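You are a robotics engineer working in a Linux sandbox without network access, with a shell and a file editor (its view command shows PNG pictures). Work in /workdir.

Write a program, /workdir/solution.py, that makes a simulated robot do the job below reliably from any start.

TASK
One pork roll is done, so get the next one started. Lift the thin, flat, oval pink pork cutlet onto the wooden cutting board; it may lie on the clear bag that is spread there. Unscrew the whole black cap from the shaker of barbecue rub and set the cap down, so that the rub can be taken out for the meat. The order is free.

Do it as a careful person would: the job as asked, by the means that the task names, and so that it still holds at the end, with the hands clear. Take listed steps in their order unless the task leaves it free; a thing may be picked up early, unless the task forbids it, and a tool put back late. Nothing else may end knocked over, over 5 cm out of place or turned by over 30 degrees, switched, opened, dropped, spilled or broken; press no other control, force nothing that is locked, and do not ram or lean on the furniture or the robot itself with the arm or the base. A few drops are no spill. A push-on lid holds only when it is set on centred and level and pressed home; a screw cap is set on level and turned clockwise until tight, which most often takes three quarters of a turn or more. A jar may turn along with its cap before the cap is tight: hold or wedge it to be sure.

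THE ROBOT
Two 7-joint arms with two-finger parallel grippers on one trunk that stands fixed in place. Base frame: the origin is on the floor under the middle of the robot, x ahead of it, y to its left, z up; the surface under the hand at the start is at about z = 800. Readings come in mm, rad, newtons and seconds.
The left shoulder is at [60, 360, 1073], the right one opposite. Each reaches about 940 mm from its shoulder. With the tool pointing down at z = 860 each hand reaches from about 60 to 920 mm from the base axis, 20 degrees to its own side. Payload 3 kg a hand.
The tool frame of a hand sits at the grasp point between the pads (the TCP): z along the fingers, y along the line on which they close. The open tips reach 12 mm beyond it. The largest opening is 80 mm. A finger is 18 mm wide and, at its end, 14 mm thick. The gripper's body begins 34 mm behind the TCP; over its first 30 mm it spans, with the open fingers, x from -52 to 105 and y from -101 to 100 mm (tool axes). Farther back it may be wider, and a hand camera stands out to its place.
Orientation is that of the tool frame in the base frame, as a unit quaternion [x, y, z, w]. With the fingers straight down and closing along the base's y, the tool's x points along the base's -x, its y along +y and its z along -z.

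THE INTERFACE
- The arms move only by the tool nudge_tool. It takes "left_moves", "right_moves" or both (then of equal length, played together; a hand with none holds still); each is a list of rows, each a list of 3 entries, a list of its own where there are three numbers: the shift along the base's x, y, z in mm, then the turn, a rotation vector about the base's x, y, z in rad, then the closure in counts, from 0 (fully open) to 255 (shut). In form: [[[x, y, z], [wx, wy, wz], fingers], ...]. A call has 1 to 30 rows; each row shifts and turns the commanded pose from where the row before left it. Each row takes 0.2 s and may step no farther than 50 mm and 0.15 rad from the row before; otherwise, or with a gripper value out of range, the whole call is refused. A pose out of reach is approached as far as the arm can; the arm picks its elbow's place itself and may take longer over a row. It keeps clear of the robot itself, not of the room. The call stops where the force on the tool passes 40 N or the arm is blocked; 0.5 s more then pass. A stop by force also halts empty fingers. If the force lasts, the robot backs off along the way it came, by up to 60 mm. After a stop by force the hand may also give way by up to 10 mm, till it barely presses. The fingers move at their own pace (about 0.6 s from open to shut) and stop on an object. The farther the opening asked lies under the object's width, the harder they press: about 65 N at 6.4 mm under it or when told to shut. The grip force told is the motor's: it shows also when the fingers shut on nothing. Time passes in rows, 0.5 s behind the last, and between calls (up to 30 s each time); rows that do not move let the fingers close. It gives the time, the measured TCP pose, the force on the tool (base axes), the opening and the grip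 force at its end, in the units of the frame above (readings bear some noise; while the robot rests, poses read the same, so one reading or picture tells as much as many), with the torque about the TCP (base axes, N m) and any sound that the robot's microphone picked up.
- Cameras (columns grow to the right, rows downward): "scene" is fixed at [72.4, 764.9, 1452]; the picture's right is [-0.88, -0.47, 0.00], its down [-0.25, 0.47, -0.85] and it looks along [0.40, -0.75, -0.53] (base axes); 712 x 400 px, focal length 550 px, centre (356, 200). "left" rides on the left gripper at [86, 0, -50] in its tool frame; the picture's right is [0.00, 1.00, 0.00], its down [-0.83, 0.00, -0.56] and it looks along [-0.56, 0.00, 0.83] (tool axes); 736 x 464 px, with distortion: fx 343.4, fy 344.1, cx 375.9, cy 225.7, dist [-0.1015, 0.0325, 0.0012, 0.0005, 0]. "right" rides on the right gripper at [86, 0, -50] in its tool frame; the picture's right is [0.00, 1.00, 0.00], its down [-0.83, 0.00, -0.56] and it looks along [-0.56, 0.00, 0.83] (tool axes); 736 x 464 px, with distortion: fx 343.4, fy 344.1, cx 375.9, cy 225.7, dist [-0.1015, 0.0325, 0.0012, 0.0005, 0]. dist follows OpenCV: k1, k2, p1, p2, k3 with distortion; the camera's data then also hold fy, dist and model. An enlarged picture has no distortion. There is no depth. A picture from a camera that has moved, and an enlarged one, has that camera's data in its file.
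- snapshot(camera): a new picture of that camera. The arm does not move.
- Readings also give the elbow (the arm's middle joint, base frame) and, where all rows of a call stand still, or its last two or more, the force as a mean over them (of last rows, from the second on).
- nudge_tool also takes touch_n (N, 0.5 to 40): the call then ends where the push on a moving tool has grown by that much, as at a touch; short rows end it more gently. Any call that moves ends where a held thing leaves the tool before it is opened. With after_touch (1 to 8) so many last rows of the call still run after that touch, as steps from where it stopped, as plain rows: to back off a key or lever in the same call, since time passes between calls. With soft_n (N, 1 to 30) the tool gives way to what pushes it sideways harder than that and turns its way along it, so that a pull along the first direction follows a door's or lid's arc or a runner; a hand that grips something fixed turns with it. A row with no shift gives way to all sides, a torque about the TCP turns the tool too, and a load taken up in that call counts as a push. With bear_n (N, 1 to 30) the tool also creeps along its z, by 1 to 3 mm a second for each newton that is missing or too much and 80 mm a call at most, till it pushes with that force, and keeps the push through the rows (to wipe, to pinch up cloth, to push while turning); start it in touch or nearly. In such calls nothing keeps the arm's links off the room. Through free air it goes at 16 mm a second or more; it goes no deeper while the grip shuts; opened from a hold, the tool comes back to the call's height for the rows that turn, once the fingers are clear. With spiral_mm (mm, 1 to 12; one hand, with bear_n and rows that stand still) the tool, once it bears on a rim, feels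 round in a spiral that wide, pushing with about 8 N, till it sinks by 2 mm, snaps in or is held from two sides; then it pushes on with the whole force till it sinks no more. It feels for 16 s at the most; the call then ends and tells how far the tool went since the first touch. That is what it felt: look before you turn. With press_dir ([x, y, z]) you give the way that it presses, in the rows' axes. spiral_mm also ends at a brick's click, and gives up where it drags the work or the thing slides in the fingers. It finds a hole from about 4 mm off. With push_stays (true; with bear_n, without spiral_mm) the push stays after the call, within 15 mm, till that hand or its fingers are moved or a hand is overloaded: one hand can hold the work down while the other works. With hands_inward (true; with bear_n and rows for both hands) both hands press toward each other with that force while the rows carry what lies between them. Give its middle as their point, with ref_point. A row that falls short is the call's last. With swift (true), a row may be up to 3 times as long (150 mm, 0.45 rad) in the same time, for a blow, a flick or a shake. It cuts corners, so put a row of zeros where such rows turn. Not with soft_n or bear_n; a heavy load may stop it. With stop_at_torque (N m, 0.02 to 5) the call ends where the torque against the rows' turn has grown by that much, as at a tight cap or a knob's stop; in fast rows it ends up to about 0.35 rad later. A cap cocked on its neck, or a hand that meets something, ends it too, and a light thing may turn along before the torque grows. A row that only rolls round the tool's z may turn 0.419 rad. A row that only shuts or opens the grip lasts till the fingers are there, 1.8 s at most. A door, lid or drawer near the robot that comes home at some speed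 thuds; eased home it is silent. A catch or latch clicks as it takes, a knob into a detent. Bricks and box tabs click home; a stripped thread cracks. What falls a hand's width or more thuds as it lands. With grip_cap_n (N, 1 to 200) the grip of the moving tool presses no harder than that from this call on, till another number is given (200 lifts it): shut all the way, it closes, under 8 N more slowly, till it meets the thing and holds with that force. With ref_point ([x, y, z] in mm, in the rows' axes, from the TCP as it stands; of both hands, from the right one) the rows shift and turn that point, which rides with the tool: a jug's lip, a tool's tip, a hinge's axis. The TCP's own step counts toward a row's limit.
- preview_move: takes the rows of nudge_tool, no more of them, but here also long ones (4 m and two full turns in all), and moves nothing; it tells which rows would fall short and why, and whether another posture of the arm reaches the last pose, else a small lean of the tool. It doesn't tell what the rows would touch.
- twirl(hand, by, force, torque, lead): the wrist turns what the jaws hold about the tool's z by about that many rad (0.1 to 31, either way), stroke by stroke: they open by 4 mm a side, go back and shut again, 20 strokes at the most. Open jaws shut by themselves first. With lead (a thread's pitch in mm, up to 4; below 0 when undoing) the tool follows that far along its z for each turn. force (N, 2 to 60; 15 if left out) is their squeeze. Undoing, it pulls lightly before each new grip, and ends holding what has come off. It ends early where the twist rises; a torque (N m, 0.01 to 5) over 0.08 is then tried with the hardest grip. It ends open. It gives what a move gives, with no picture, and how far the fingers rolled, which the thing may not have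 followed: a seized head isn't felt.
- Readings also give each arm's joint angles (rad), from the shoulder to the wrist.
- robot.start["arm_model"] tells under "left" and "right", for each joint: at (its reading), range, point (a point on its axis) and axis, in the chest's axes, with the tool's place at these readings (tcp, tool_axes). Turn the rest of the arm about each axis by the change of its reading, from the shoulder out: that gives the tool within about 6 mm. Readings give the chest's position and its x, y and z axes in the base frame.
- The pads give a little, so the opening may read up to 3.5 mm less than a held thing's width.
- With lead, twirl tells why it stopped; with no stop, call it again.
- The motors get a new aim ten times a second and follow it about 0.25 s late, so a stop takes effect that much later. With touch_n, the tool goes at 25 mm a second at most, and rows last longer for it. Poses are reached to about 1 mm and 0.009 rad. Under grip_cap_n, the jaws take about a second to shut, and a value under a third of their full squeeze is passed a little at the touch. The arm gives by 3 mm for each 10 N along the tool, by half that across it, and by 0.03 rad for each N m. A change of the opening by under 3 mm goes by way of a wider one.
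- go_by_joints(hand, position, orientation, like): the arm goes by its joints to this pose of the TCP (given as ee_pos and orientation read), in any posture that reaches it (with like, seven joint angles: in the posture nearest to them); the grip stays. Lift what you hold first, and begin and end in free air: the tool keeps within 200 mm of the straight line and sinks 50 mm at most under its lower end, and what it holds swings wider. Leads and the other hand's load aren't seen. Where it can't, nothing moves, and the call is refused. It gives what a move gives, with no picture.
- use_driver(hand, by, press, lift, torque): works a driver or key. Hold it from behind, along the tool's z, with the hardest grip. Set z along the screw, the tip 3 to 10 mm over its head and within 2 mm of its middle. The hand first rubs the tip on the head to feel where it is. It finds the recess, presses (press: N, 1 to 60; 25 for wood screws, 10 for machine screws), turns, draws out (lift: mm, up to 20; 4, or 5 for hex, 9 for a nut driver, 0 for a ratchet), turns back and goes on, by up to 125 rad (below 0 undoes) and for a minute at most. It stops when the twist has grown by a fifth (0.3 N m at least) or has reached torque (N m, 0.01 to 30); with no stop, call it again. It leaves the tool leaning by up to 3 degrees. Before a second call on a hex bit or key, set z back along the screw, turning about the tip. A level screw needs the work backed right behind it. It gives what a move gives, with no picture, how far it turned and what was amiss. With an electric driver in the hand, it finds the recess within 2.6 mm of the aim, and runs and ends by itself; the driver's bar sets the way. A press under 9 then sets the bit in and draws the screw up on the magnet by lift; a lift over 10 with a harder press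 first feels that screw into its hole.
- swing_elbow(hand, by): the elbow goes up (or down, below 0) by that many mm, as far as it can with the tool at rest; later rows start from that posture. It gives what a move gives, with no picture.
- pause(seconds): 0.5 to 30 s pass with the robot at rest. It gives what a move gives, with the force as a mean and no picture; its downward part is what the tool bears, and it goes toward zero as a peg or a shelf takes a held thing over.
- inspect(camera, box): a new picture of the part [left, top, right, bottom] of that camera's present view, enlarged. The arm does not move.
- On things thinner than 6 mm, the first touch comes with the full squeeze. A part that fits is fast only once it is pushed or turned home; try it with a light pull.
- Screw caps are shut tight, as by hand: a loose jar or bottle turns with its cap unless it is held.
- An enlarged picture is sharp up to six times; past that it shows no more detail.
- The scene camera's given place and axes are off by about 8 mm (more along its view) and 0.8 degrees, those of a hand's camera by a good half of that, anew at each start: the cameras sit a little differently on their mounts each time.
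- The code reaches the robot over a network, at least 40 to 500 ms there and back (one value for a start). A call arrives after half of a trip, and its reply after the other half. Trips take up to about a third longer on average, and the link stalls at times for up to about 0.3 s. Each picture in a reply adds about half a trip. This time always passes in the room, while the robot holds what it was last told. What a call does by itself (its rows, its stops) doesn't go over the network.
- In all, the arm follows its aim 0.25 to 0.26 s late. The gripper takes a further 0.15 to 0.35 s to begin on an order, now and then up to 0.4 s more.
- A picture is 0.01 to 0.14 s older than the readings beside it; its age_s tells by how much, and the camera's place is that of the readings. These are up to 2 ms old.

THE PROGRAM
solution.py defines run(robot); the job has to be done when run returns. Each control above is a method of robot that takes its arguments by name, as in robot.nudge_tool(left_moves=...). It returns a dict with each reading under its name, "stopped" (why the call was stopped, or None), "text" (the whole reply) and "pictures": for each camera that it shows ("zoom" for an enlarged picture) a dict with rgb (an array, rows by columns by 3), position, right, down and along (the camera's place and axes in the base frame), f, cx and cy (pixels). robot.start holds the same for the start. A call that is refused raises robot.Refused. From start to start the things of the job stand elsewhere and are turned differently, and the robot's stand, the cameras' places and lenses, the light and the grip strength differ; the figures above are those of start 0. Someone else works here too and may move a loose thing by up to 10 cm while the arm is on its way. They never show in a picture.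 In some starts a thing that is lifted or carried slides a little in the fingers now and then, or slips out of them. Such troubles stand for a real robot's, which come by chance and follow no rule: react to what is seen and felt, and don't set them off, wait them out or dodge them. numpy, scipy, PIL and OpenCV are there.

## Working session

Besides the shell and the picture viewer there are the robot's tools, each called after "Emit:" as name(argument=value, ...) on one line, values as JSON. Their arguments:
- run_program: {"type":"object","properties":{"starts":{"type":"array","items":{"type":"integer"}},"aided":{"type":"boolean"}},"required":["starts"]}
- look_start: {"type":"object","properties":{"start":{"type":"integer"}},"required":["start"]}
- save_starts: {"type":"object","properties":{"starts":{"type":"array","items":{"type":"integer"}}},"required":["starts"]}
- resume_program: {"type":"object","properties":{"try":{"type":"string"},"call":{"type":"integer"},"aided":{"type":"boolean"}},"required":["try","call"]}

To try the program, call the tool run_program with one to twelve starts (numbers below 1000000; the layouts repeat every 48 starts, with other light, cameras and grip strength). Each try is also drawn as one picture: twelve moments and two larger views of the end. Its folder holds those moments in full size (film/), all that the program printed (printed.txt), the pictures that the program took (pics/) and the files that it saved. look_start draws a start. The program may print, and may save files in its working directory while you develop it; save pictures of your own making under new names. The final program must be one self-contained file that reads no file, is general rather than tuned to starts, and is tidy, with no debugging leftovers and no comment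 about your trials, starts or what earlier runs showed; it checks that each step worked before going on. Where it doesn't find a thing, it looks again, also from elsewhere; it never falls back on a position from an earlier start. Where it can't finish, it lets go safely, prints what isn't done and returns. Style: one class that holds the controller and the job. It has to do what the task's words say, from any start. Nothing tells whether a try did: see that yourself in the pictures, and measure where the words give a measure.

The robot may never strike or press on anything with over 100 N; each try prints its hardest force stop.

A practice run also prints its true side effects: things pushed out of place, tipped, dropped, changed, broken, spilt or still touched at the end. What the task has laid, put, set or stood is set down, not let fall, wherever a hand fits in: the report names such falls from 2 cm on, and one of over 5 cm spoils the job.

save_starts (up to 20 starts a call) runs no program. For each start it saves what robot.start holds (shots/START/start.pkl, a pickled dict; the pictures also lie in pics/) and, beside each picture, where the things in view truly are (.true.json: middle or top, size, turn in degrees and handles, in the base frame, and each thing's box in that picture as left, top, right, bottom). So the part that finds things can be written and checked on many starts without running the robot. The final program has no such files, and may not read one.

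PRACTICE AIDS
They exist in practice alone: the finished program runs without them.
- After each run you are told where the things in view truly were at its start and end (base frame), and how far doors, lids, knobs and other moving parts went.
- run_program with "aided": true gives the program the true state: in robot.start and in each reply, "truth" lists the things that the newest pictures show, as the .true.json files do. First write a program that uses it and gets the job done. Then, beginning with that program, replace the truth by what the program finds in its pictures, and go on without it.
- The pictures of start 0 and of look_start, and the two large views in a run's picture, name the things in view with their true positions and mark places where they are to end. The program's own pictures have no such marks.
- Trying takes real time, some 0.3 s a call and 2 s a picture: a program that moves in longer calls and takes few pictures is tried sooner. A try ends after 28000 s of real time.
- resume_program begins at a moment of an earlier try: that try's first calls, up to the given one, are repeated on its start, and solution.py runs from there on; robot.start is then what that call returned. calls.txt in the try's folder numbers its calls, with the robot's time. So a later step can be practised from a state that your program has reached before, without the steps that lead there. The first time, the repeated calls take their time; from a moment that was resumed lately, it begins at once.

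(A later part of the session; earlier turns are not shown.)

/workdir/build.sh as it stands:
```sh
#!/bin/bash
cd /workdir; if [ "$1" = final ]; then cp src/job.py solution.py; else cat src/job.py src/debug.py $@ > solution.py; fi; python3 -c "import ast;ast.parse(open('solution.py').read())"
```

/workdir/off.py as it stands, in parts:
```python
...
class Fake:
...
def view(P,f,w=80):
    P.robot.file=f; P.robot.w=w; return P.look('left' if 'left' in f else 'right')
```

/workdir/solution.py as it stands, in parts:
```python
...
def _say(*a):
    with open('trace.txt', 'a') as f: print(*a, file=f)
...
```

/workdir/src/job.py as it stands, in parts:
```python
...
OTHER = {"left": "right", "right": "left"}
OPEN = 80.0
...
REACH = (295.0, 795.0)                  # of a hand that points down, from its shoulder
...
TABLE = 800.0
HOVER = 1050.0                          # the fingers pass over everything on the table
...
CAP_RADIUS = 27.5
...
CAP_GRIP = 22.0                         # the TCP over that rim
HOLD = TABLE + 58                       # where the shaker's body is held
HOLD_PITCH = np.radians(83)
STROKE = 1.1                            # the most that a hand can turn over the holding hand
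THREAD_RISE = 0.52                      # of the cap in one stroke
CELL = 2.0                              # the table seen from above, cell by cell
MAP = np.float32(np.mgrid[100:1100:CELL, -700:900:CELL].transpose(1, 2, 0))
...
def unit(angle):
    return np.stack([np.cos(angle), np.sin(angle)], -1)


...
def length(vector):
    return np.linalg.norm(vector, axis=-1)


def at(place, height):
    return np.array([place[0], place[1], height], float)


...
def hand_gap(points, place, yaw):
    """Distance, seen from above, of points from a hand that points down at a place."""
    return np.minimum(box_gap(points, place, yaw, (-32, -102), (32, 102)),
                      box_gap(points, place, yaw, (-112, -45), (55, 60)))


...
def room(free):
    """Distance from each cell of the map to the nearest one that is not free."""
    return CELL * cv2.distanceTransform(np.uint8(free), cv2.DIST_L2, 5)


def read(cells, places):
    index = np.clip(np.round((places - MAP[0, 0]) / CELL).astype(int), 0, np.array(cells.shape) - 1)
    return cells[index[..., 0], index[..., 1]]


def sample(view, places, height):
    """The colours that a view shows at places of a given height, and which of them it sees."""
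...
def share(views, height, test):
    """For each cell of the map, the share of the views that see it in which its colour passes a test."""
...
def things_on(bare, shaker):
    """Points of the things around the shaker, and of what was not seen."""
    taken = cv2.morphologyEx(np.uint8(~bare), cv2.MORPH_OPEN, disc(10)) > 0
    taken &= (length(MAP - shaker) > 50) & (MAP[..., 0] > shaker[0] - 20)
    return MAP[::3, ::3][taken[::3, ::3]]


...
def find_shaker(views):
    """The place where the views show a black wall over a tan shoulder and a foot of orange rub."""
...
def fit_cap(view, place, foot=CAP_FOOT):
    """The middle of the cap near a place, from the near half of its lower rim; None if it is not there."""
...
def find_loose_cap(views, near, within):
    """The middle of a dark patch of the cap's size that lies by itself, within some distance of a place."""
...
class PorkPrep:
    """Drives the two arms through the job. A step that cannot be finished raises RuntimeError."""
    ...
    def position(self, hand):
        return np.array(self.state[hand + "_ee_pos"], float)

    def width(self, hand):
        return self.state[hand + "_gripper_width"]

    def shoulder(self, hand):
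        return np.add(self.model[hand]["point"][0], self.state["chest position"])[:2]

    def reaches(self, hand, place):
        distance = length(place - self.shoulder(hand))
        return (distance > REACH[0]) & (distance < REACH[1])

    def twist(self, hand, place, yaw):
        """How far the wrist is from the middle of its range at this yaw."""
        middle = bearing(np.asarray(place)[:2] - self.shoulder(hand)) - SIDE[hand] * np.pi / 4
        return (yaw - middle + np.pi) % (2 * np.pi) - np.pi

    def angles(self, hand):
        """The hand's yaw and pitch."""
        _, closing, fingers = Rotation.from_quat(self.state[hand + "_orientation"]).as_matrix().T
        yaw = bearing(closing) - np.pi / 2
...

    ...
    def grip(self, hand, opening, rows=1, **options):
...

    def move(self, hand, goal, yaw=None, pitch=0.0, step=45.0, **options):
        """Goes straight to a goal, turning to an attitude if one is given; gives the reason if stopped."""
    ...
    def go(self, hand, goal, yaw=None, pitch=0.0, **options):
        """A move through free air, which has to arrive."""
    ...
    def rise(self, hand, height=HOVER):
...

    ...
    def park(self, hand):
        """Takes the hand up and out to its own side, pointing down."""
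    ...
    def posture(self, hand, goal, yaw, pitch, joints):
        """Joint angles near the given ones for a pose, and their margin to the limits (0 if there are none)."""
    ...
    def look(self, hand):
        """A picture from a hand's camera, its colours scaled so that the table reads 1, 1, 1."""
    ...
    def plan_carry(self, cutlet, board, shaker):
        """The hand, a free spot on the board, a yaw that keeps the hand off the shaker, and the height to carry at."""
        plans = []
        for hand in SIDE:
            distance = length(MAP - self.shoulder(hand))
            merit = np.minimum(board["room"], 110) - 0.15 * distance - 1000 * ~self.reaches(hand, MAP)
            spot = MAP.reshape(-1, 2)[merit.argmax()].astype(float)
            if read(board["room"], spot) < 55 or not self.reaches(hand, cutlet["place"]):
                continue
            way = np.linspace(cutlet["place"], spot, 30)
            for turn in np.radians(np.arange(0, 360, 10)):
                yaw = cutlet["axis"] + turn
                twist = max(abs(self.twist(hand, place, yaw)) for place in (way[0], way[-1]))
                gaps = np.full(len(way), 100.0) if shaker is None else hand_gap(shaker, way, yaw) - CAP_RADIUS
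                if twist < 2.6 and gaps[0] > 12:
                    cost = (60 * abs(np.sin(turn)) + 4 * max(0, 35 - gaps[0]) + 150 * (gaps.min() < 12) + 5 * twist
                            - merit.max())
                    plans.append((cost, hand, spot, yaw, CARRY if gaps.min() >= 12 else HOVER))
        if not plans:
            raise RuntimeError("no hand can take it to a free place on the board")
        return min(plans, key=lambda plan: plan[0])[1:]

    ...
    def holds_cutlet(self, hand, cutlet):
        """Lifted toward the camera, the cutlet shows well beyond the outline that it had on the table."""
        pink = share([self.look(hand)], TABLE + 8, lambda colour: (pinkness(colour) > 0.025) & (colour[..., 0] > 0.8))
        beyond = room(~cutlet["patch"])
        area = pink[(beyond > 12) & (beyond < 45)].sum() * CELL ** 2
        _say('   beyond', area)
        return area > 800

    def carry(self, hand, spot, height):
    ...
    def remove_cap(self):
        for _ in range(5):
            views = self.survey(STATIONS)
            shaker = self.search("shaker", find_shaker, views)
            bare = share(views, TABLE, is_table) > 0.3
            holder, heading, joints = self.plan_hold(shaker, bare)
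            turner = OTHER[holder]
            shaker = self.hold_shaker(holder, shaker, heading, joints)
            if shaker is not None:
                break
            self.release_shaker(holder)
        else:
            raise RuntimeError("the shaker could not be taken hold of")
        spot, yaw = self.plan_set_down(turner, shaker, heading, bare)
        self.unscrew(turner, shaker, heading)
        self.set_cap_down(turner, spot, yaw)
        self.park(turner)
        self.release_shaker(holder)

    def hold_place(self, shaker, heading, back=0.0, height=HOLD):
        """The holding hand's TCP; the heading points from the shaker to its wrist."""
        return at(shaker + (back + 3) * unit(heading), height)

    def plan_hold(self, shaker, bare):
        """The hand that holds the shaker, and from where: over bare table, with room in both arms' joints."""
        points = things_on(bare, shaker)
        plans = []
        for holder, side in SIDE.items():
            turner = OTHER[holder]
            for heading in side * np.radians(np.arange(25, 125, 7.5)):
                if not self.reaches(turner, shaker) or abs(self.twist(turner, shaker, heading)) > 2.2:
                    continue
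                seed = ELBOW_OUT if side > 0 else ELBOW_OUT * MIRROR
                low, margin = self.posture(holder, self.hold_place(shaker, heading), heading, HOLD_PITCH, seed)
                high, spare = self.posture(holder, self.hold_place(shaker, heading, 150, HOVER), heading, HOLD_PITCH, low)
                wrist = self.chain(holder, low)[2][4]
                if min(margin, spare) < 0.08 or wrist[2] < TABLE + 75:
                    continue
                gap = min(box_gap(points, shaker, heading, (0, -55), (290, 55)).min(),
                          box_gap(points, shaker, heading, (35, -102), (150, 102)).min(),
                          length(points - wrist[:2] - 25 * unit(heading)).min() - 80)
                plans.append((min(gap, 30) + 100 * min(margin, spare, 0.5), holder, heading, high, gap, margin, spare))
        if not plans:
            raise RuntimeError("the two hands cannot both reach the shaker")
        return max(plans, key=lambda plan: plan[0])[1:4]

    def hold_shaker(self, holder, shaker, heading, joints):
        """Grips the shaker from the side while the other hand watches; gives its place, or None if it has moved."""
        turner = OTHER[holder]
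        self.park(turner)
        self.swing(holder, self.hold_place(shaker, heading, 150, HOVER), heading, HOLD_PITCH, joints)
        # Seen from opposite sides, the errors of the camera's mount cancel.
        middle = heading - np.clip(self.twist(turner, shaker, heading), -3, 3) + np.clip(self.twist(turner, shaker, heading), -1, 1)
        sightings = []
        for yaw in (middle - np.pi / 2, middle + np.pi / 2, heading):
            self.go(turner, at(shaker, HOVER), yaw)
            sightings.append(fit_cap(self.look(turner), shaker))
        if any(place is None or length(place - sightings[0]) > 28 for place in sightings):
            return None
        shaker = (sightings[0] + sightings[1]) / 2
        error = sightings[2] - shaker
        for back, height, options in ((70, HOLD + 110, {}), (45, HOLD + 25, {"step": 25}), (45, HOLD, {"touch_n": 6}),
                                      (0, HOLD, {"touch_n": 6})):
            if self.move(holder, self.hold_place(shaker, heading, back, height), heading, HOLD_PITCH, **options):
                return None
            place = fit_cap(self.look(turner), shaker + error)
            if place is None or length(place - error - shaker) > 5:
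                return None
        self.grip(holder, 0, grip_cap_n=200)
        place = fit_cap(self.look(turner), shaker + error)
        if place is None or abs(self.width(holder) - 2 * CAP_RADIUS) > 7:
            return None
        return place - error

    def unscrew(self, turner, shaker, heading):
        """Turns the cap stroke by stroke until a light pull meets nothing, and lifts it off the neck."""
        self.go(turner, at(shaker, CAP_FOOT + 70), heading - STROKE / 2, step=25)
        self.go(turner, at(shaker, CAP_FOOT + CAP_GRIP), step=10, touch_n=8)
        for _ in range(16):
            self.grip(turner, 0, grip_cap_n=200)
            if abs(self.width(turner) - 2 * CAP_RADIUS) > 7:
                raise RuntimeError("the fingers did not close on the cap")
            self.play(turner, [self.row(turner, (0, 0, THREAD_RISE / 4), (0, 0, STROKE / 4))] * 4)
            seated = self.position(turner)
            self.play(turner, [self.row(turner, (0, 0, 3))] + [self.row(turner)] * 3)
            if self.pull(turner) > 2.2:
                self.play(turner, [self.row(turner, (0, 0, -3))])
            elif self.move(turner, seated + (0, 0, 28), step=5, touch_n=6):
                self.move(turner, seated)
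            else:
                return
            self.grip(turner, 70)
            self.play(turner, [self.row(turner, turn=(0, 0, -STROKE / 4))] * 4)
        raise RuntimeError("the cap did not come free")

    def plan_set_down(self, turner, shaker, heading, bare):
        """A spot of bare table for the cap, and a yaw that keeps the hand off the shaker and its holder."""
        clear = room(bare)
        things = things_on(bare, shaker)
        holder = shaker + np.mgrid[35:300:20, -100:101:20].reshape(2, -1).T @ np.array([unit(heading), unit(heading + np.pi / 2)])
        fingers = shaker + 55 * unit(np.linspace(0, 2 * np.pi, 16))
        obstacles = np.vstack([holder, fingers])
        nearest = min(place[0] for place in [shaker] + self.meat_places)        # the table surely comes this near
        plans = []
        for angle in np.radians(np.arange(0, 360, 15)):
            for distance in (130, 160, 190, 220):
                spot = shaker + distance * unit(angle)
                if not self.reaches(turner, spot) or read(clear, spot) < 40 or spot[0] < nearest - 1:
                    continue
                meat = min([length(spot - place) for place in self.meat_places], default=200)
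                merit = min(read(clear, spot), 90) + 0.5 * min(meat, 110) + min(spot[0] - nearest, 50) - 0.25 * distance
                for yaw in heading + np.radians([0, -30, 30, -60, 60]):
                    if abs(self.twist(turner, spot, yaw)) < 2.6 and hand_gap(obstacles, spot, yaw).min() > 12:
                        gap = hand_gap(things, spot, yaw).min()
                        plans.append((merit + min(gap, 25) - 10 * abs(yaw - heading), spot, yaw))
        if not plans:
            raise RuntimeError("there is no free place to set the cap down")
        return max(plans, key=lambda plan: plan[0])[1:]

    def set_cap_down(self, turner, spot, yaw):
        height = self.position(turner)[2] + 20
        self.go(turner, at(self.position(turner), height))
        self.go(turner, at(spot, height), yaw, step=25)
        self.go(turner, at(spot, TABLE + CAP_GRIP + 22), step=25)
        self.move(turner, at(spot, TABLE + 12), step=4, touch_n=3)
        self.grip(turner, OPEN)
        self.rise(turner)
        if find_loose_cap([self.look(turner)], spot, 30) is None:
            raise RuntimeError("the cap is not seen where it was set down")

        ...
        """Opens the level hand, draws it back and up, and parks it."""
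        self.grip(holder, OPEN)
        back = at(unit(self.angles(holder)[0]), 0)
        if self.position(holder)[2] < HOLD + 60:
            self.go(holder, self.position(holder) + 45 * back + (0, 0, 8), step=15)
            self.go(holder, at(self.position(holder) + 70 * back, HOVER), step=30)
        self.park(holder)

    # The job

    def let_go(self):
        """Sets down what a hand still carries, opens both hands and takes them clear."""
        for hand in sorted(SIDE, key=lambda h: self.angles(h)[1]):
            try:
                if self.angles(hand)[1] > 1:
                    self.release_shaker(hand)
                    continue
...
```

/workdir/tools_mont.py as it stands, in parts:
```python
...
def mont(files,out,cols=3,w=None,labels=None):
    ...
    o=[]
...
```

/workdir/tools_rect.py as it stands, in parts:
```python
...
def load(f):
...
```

```bash
cd /workdir && ls runs/015_start19/pics | grep png | tr '\n' ' '; for s in 1 6 9 12 17 19 22 24 26 27; do grep -m1 "grip_cap_n': 200" runs/015_start$s/trace.txt | cut -c1-120; done; cat off.py tools_set.py; cat t4.py
```

```text
000_left.png 000_right.png 000_scene.png 004_left.png 005_right.png 010_left.png 011_right.png 016_left.png 017_right.png 021_left.png 024_left.png 026_left.png 035_left.png 043_left.png 048_left.png 049_right.png 054_left.png 055_right.png 061_right.png 064_right.png 066_right.png 069_right.png 071_right.png 073_right.png 076_right.png 078_right.png 122_right.png 57 90.1 nudge left [223.7, 170.8, 859.1] [25.  83.4] w 53.4 g 51.8 F [0.11, -0.21, 0.0] Mz -0.02 mg 0.47 {'grip_cap_n': 
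58 94.3 nudge right [314.2, 52.4, 859.4] [-62.4  82.6] w 53.2 g 51.4 F [-0.1, 0.12, 0.13] Mz -0.01 mg 0.63 {'grip_cap_n'
56 100.4 nudge left [262.5, -87.1, 857.6] [62.3 83.1] w 52.9 g 67.7 F [-0.12, 0.06, 0.07] Mz 0.02 mg 0.59 {'grip_cap_n':
62 131.4 nudge left [314.7, 226.5, 857.7] [77.3 83.1] w 53.0 g 62.1 F [-0.13, -0.02, 0.04] Mz 0.0 mg 0.32 {'grip_cap_n':
61 108.9 nudge left [462.8, 164.0, 860.8] [-267.5   82.9] w 52.0 g 59.9 F [0.08, -0.12, -0.23] Mz -0.01 mg 0.55 {'grip_c
59 102.5 nudge left [279.8, -143.5, 858.4] [25.  82.8] w 52.4 g 55.9 F [-0.1, -0.04, -0.07] Mz -0.05 mg 0.96 {'grip_cap_
56 96.4 nudge left [382.3, -215.2, 857.0] [-267.6   83.2] w 53.1 g 49.7 F [-0.07, -0.13, 0.13] Mz -0.04 mg 0.5 {'grip_ca
56 107.0 nudge left [498.8, 43.5, 857.2] [-267.1   82.9] w 53.0 g 67.3 F [0.08, 0.01, 0.06] Mz -0.01 mg 0.72 {'grip_cap_
64 121.8 nudge left [285.3, 118.4, 858.4] [62.5 83.1] w 53.4 g 51.6 F [-0.07, -0.24, -0.07] Mz 0.02 mg 0.36 {'grip_cap_n
import sys,pickle,json,glob,time; sys.path.insert(0,'/workdir/src')
import job; from job import *
from tools_rect import load
from tools_mont import mont
np.set_printoptions(precision=2,suppress=True,linewidth=200)
class Fake:
    Refused=ValueError
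    def __init__(s,n=0): s.start=pickle.load(open(f'/workdir/shots/{n}/start.pkl','rb')); s.file=None
    def snapshot(s,camera): return {'pictures':{camera:load(s.file)},camera+'_gripper_width':s.w}
def view(P,f,w=80):
    P.robot.file=f; P.robot.w=w; return P.look('left' if 'left' in f else 'right')
import json,glob,numpy as np
from tools_rect import load
def dataset(pat='runs/013_*'):
    out=[]
    for d in sorted(glob.glob(pat)):
        l=json.load(open(d+'/log.json')); fs=[f for f in sorted(glob.glob(d+'/pics/*.png')) if '/000_' not in f]
        for e,f in zip(l,fs): out.append(dict(start=int(d.split('start')[-1]),tag=e['tag'],hand=e['hand'],file=f,truth=l[-1]['truth']))
    return out
from off import *; from tools_set import dataset
print(attitude(.3,.2).as_matrix(), Rotation.from_rotvec([0,0,.3]).as_matrix()@Rotation.from_rotvec([0,.2,0]).as_matrix()@np.diag([-1,1,-1]))
D=dataset(); ims=[]
for s in sorted({d['start'] for d in D}):
    P=PorkPrep(Fake(s)); ds=[d for d in D if d['start']==s]; V=[view(P,d['file']) for d in ds]; T=ds[0]['truth']
    c=np.array(T['pounded pork cutlet']['centre'][:2]); k=np.array(T['black sifter cap']['centre'][:2])
    t=time.time(); b=find_board(V[:3]); t1=time.time(); cu=find_cutlet(V[:3],b); t2=time.time(); sh=find_shaker(V[:4]); t3=time.time()
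    bare=share(V[:3],TABLE,is_table)>.3
    print(s,'board',round(b['score'],2),b['middle']-c,np.degrees(b['yaw']).round(),'room',b['room'].max().round(),'cut',cu['place']-c,round(cu['score'],2),'sh',None if sh is None else sh-k,[ (fit_cap(v,k+5)-k) for v in V[4:]],np.diff([t,t1,t2,t3]))
    h,spot,yaw,z=P.plan_carry(cu,b,k); print('   carry',h,spot-c,read(b['room'],spot).round(),np.degrees(yaw).round(),z)
    bare|=length(MAP-c)<90
    t=time.time(); h,hd,q=P.plan_hold(k,bare); P.meat_places=[c]; sp,y=P.plan_set_down(OTHER[h],k,hd,bare); print('   hold',h,np.degrees(hd).round(),q,'cap',sp-k,np.degrees(y).round(),time.time()-t)
    im=np.dstack([bare*120,np.clip(b['room']*2,0,255),share(V[:3],BOARD_TOP,is_wood)*255]).astype('u1').copy()
    for p in (spot,sp,k): cv2.circle(im,tuple(((p-MAP[0,0])/CELL).astype(int)[::-1].tolist()),8,(255,255,255),2)
    ims.append(im)
mont(ims,'v/a.png',3,640)
```

```bash
cd /workdir && cat > t6.py <<'EOF'
from off import *
ims=[]
for s,fs in ((19,['048_left','049_right','054_left','055_right']),):
    P=PorkPrep(Fake(s)); V=[view(P,f'runs/015_start{s}/pics/{f}.png') for f in fs]
    for v in V: ims.append(np.uint8(v['rgb']))
    bare=share(V,TABLE,is_table)
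    ims.append(np.uint8(np.dstack([bare*255]*3))[::-1,::-1].copy())
    c,seen=sample(V[1],MAP,TABLE); ims.append(np.uint8(np.clip(c*128*seen[...,None],0,255))[::-1,::-1].copy())
mont(ims,'v/a.png',2,736)
EOF
python3 t6.py
```

```text
(no output)
```

View /workdir/v/a.png

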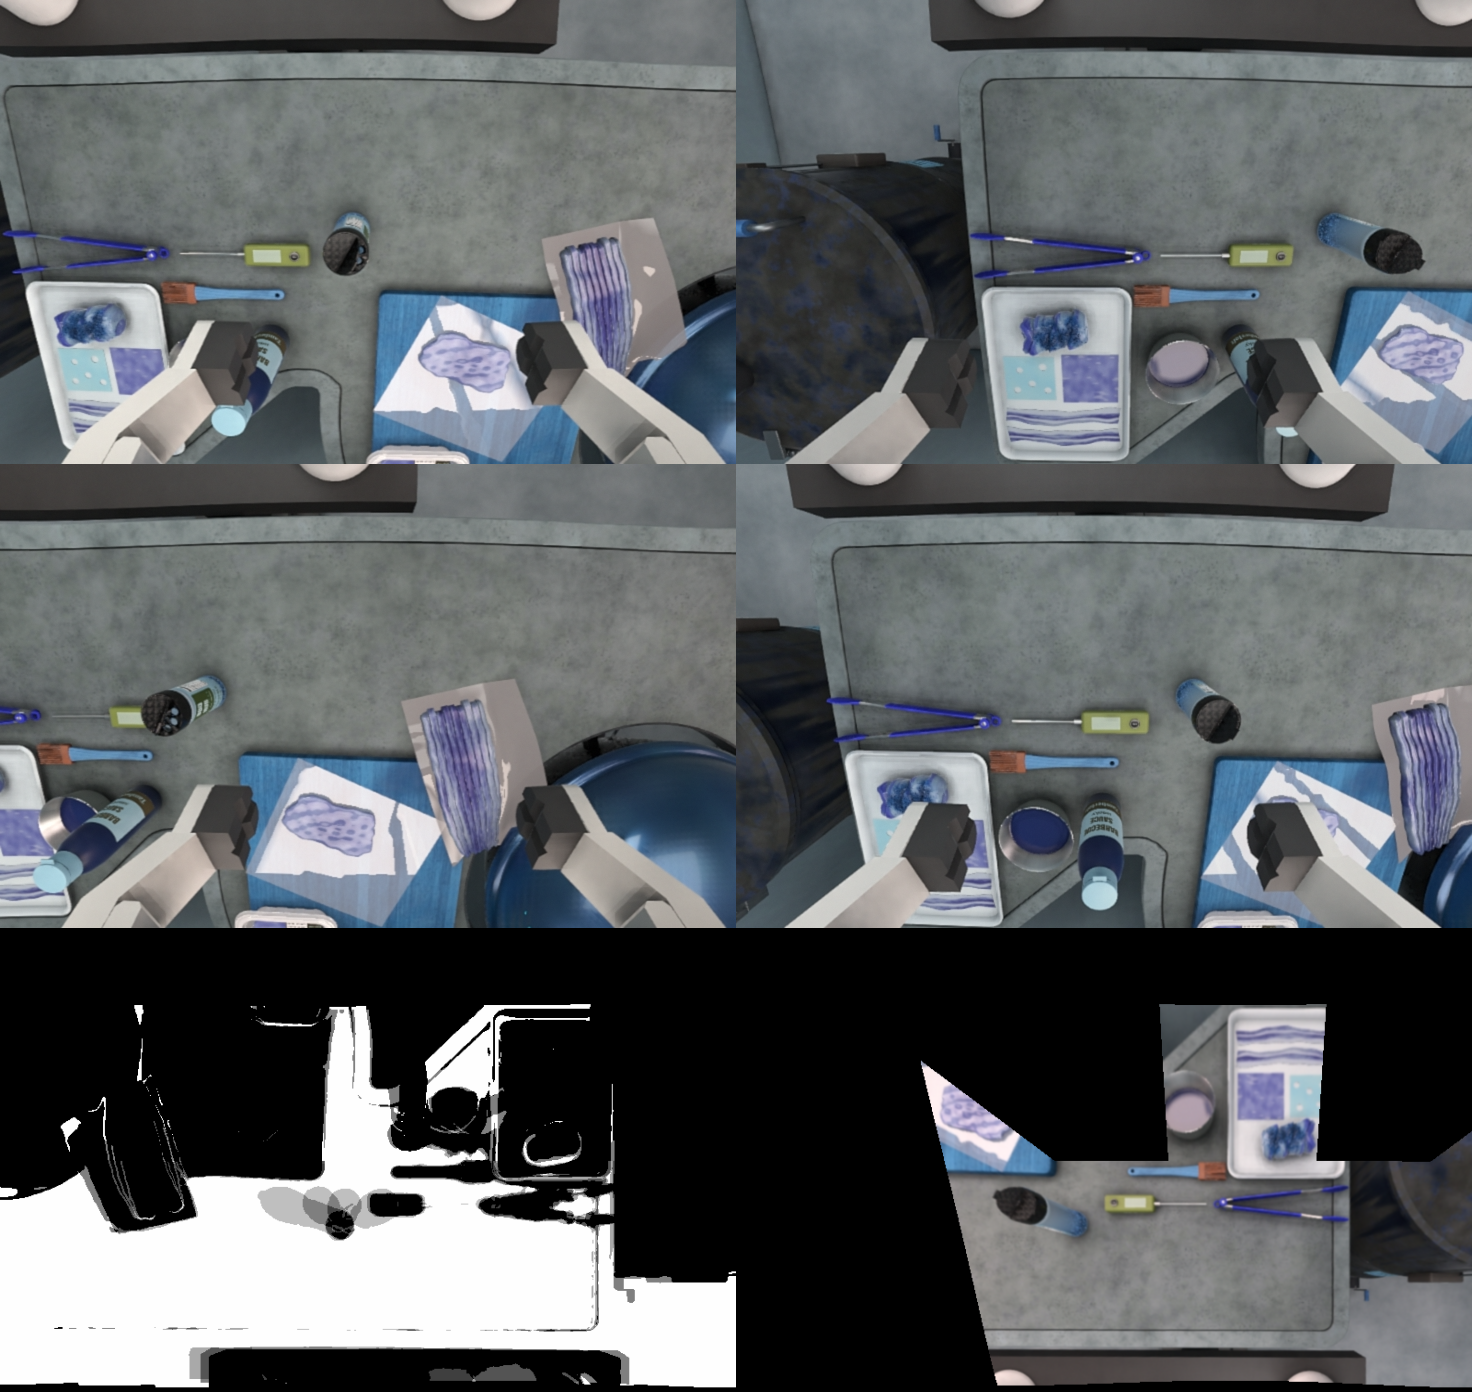

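```bash
cd /workdir && cat > t7.py <<'EOF'
from off import *
P=PorkPrep(Fake(9))
q0=np.array(P.upright['right'])
print(np.array(P.model['right']['range']).T)
for g,y in (((262,-89,935),.5),((262,-89,935),1.6),((343,-228,820),1.6),((343,-228,986),1.6),((380,-228,820),1.6),((420,-228,820),1.6)):
    print(g,P.posture('right',np.array(g,float),y,0,q0), length(np.array(g[:2])-P.shoulder('right')))
EOF
python3 t7.py; grep -h " mg 0\.[01]" runs/015_*/trace.txt | awk '{print $4,$5,$6,$7,$8,$9}' | cut -c1-60 | awk 'NR%8==0' | head -30
```

```text
[[-2.86 -1.73 -2.86  0.1  -2.86 -0.58 -3.65]
 [ 2.86  1.73  2.86  3.04  2.86  3.12  2.08]]
(262, -89, 935) (array([ 0.49, -0.45,  0.5 ,  2.88,  0.34,  0.69,  0.19]), np.float64(0.1532736084157471)) 337.9417257457268
(262, -89, 935) (array([ 0.66, -0.43,  0.31,  2.89,  0.2 ,  0.67, -0.82]), np.float64(0.14662975125812983)) 337.9417257457268
(343, -228, 820) (array([ 0.41, -0.02,  0.03,  2.99,  0.  ,  0.17, -1.17]), np.float64(0.049761403232246426)) 312.1800922544549
(343, -228, 986) (array([ 0.42, -0.64,  0.02,  2.91,  0.01,  0.88, -1.17]), np.float64(0.12806270391027041)) 312.1800922544549
(380, -228, 820) (array([ 0.37,  0.04,  0.02,  2.88, -0.01,  0.21, -1.21]), np.float64(0.15196615116287582)) 346.0635924219709
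(420, -228, 820) (array([ 0.32,  0.11,  0.03,  2.77, -0.01,  0.26, -1.24]), np.float64(0.2662210623219359)) 383.34320132226156
left [401.1, 305.9, 841.0] [-139. -0.]
left [531.1, 35.9, 859.0] [ 4.
right [276.3, -144.1, 982.8] [-6.7 -0.
right [275.9, -145.1, 936.4] [-6.8 -0.1]
right [276.4, -145.4, 937.7] [56.5 0.
right [276.6, -145.6, 937.7] [56.3 0.1]
right [385.7, -336.4, 986.3] [25. -0.]
right [382.5, -218.1, 936.7] [-236.1 -0.4]
right [382.7, -216.9, 937.6] [-236.1 -0.5]
right [382.3, -217.1, 940.3] [-235.9 -0.5]
right [260.8, -89.6, 935.9] [-265.9 0.2]
right [261.1, -89.0, 936.1] [-266.2 0.5]
right [262.0, -88.1, 936.1] [30.5 -0.1]
right [261.2, -88.3, 937.4] [-265.8 0.2]
```

```bash
cd /workdir && cp src/job.py src/job_v1.py && python3 - <<'EOF'
s=open('src/job.py').read()
def rep(a,b,n=1):
    global s
    assert s.count(a)==n,(a,s.count(a))
    s=s.replace(a,b)
rep('''    def reaches(self, hand, place):
        distance = length(place - self.shoulder(hand))
        return (distance > REACH[0]) & (distance < REACH[1])
''','''    def reach(self, hand, place):
        """How far a place is inside the ring that the hand reaches when it points down."""
        distance = length(place - self.shoulder(hand))
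        return np.minimum(distance - REACH[0], REACH[1] - distance)
''')
rep("1000 * ~self.reaches(hand, MAP)","1000 * (self.reach(hand, MAP) < 0)")
rep('or not self.reaches(hand, cutlet["place"]):','or self.reach(hand, cutlet["place"]) < 0:')
rep("if not self.reaches(turner, shaker) or","if self.reach(turner, shaker) < 0 or")
rep('''        area = pink[(beyond > 12) & (beyond < 45)].sum() * CELL ** 2
        _say('   beyond', area)
        return area > 800
''','''        return pink[(beyond > 12) & (beyond < 45)].sum() * CELL ** 2 > 800
''')
rep('''            turner = OTHER[holder]
            shaker = self.hold_shaker''','''            shaker = self.hold_shaker''')
rep('''        spot, yaw = self.plan_set_down(turner, shaker, heading, bare)
        self.unscrew(turner, shaker, heading)
        self.set_cap_down(turner, spot, yaw)
        self.park(turner)
        self.release_shaker(holder)
''','''        turner = OTHER[holder]
        spot, yaw = self.plan_set_down(turner, shaker, heading, bare)
        for _ in range(4):
            self.unscrew(turner, shaker, heading)
            placed = self.set_cap_down(turner, spot, yaw)
            self.go(turner, at(shaker, HOVER), heading)
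            if fit_cap(self.look(turner), shaker) is None:
                break
        else:
            raise RuntimeError("the cap is still on the shaker")
        self.park(turner)
        self.release_shaker(holder)
        if not placed:
            raise RuntimeError("the cap slipped out of the fingers")
''')
rep("holder, heading, high, gap, margin, spare))","holder, heading, high))")
rep('''        return max(plans, key=lambda plan: plan[0])[1:4]''','''        return max(plans, key=lambda plan: plan[0])[1:]''')
rep('''        middle = heading - np.clip(self.twist(turner, shaker, heading), -3, 3) + np.clip(self.twist(turner, shaker, heading), -1, 1)
''','''        twist = self.twist(turner, shaker, heading)
        middle = heading - twist + np.clip(twist, -1, 1)
''')
rep("self.hold_place(shaker, heading, back, height), heading, HOLD_PITCH, **options):","self.hold_place(shaker, heading, back, height), **options):")
rep('''        if place is None or abs(self.width(holder) - 2 * CAP_RADIUS) > 7:
            return None
        return place - error
''','''        return place - error if place is not None and self.spans_shaker(holder) else None

    def spans_shaker(self, hand):
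        """Whether the fingers are as far apart as the shaker and its cap are wide."""
        return abs(self.width(hand) - 2 * CAP_RADIUS) < 7
''')
rep("            if abs(self.width(turner) - 2 * CAP_RADIUS) > 7:","            if not self.spans_shaker(turner):")
rep("(0, 0, THREAD_RISE / 4), (0, 0, STROKE / 4))] * 4)","(0, 0, THREAD_RISE / 14), (0, 0, STROKE / 14))] * 14)")
rep("            elif self.move(turner, seated + (0, 0, 28), step=5, touch_n=6):","            elif self.move(turner, seated + (0, 0, 28), step=5, touch_n=6) and self.spans_shaker(turner):")
rep('''        nearest = min(place[0] for place in [shaker] + self.meat_places)        # the table surely comes this near
''','''        # The floor looks like the table, which is only sure to come as near as the things that lay on it.
        nearest = min([shaker[0] + 40] + [place[0] - 20 for place in self.meat_places])
''')
rep('''                if not self.reaches(turner, spot) or read(clear, spot) < 40 or spot[0] < nearest - 1:
                    continue
                meat = min([length(spot - place) for place in self.meat_places], default=200)
                merit = min(read(clear, spot), 90) + 0.5 * min(meat, 110) + min(spot[0] - nearest, 50) - 0.25 * distance
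''','''                if self.reach(turner, spot) < 0 or read(clear, spot) < 40 or spot[0] < nearest:
                    continue
                meat = min([110] + [length(spot - place) for place in self.meat_places])
                merit = min(read(clear, spot), 80) + min(self.reach(turner, spot), 50) + 0.4 * meat - 0.2 * distance
''')
rep("plans.append((merit + min(gap, 25) - 10","plans.append((merit + min(gap, 40) - 10")
a=s.index("    def set_cap_down(");b=s.index("    # The job")
s=s[:a]+'''    def set_cap_down(self, hand, spot, yaw):
        """Carries the cap to the spot and lowers it until it touches; tells whether it stands there."""
        here = self.position(hand) + (0, 0, 20)
        for goal, turned in ((here, None), (at(spot, here[2]), yaw), (at(spot, TABLE + CAP_GRIP + 22), None)):
            if self.spans_shaker(hand) and self.move(hand, goal, turned, step=25) and self.spans_shaker(hand):
                raise RuntimeError("the way to the table was blocked")
        touched = self.spans_shaker(hand) and self.move(hand, at(spot, TABLE + 12), step=4, touch_n=3)
        placed = touched and self.spans_shaker(hand)
        self.grip(hand, OPEN)
        self.rise(hand)
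        return bool(placed) and find_loose_cap([self.look(hand)], spot, 30) is not None

    def release_shaker(self, holder):
        """Eases the level hand open, draws it back and up, and parks it."""
        if self.opening[holder] == 0:
            self.grip(holder, 0, 2, grip_cap_n=8)
            self.grip(holder, min(self.width(holder) + 5, OPEN), 3)
        self.grip(holder, OPEN)
        back = at(unit(self.angles(holder)[0]), 0)
        if self.position(holder)[2] < HOLD + 60:
            self.go(holder, self.position(holder) + 45 * back + (0, 0, 8), step=15)
            self.go(holder, at(self.position(holder) + 70 * back, HOVER), step=30)
        self.park(holder)

'''+s[b:]
open('src/job.py','w').write(s)
EOF
./build.sh && cat > t8.py <<'EOF'
from off import *
import os
for s in (1,6,9,12,17,19,22,24,26,27):
    d=f'runs/015_start{s}'; l=json.load(open(d+'/log.json')); fs=[f for f in sorted(glob.glob(d+'/pics/*.png')) if '/000_' not in f]
    P=PorkPrep(Fake(s)); 
    idx=[i for i,e in enumerate(l) if e['tcp'][2]>1240][-4:]
    V=[view(P,fs[i]) for i in idx]; bare=share(V,TABLE,is_table)>.3; k=find_shaker(V)
    c=np.array(l[6]['truth']['pounded pork cutlet']['centre'][:2]); P.meat_places=[c]
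    h,hd,q=P.plan_hold(k,bare); sp,y=P.plan_set_down(OTHER[h],k,hd,bare)
    print(s,'cutlet',c,'shaker',k,h,np.degrees(hd).round(),'spot',sp.round(),'rel cutlet',(sp-c).round(),np.degrees(y).round(),'clear',read(room(bare),sp).round(),'gap',hand_gap(things_on(bare,k),sp,y).min().round(),'reach',P.reach(OTHER[h],sp).round())
EOF
python3 t8.py
```

```text
1 cutlet [399. 404.] shaker [220. 168.] left 25.0 spot [277. -45.] rel cutlet [-122. -449.] 25.0 clear 80.0 gap 129.0 reach 88.0
6 cutlet [449.  54.] shaker [312.  48.] right -63.0 spot [392. 187.] rel cutlet [-57. 133.] -63.0 clear 116.0 gap 42.0 reach 80.0
9 cutlet [399. -96.] shaker [252. -92.] left 63.0 spot [ 386. -226.] rel cutlet [ -13. -130.] 92.0 clear 136.0 gap 48.0 reach 58.0
12 cutlet [399. 304.] shaker [312. 236.] left 78.0 spot [377. 123.] rel cutlet [ -22. -181.] 108.0 clear 96.0 gap 28.0 reach 217.0
17 cutlet [499. 204.] shaker [536.  -4.] left 100.0 spot [ 495. -159.] rel cutlet [  -4. -363.] 70.0 clear 105.0 gap 36.0 reach 184.0
19 cutlet [399. 304.] shaker [460. 160.] left 92.0 spot [380.  21.] rel cutlet [ -19. -283.] 32.0 clear 100.0 gap 33.0 reach 203.0
22 cutlet [449. -46.] shaker [ 284. -144.] left 25.0 spot [ 394. -335.] rel cutlet [ -55. -289.] 25.0 clear 100.0 gap 77.0 reach 40.0
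24 cutlet [399. 204.] shaker [ 380. -220.] left 92.0 spot [ 380. -350.] rel cutlet [ -19. -554.] 92.0 clear 91.0 gap -11.0 reach 25.0
26 cutlet [449. 154.] shaker [500.  32.] left 92.0 spot [ 443. -181.] rel cutlet [  -6. -335.] 32.0 clear 92.0 gap 34.0 reach 128.0
27 cutlet [399. 504.] shaker [284. 116.] left 63.0 spot [325. -39.] rel cutlet [ -74. -543.] 63.0 clear 129.0 gap 47.0 reach 122.0
```

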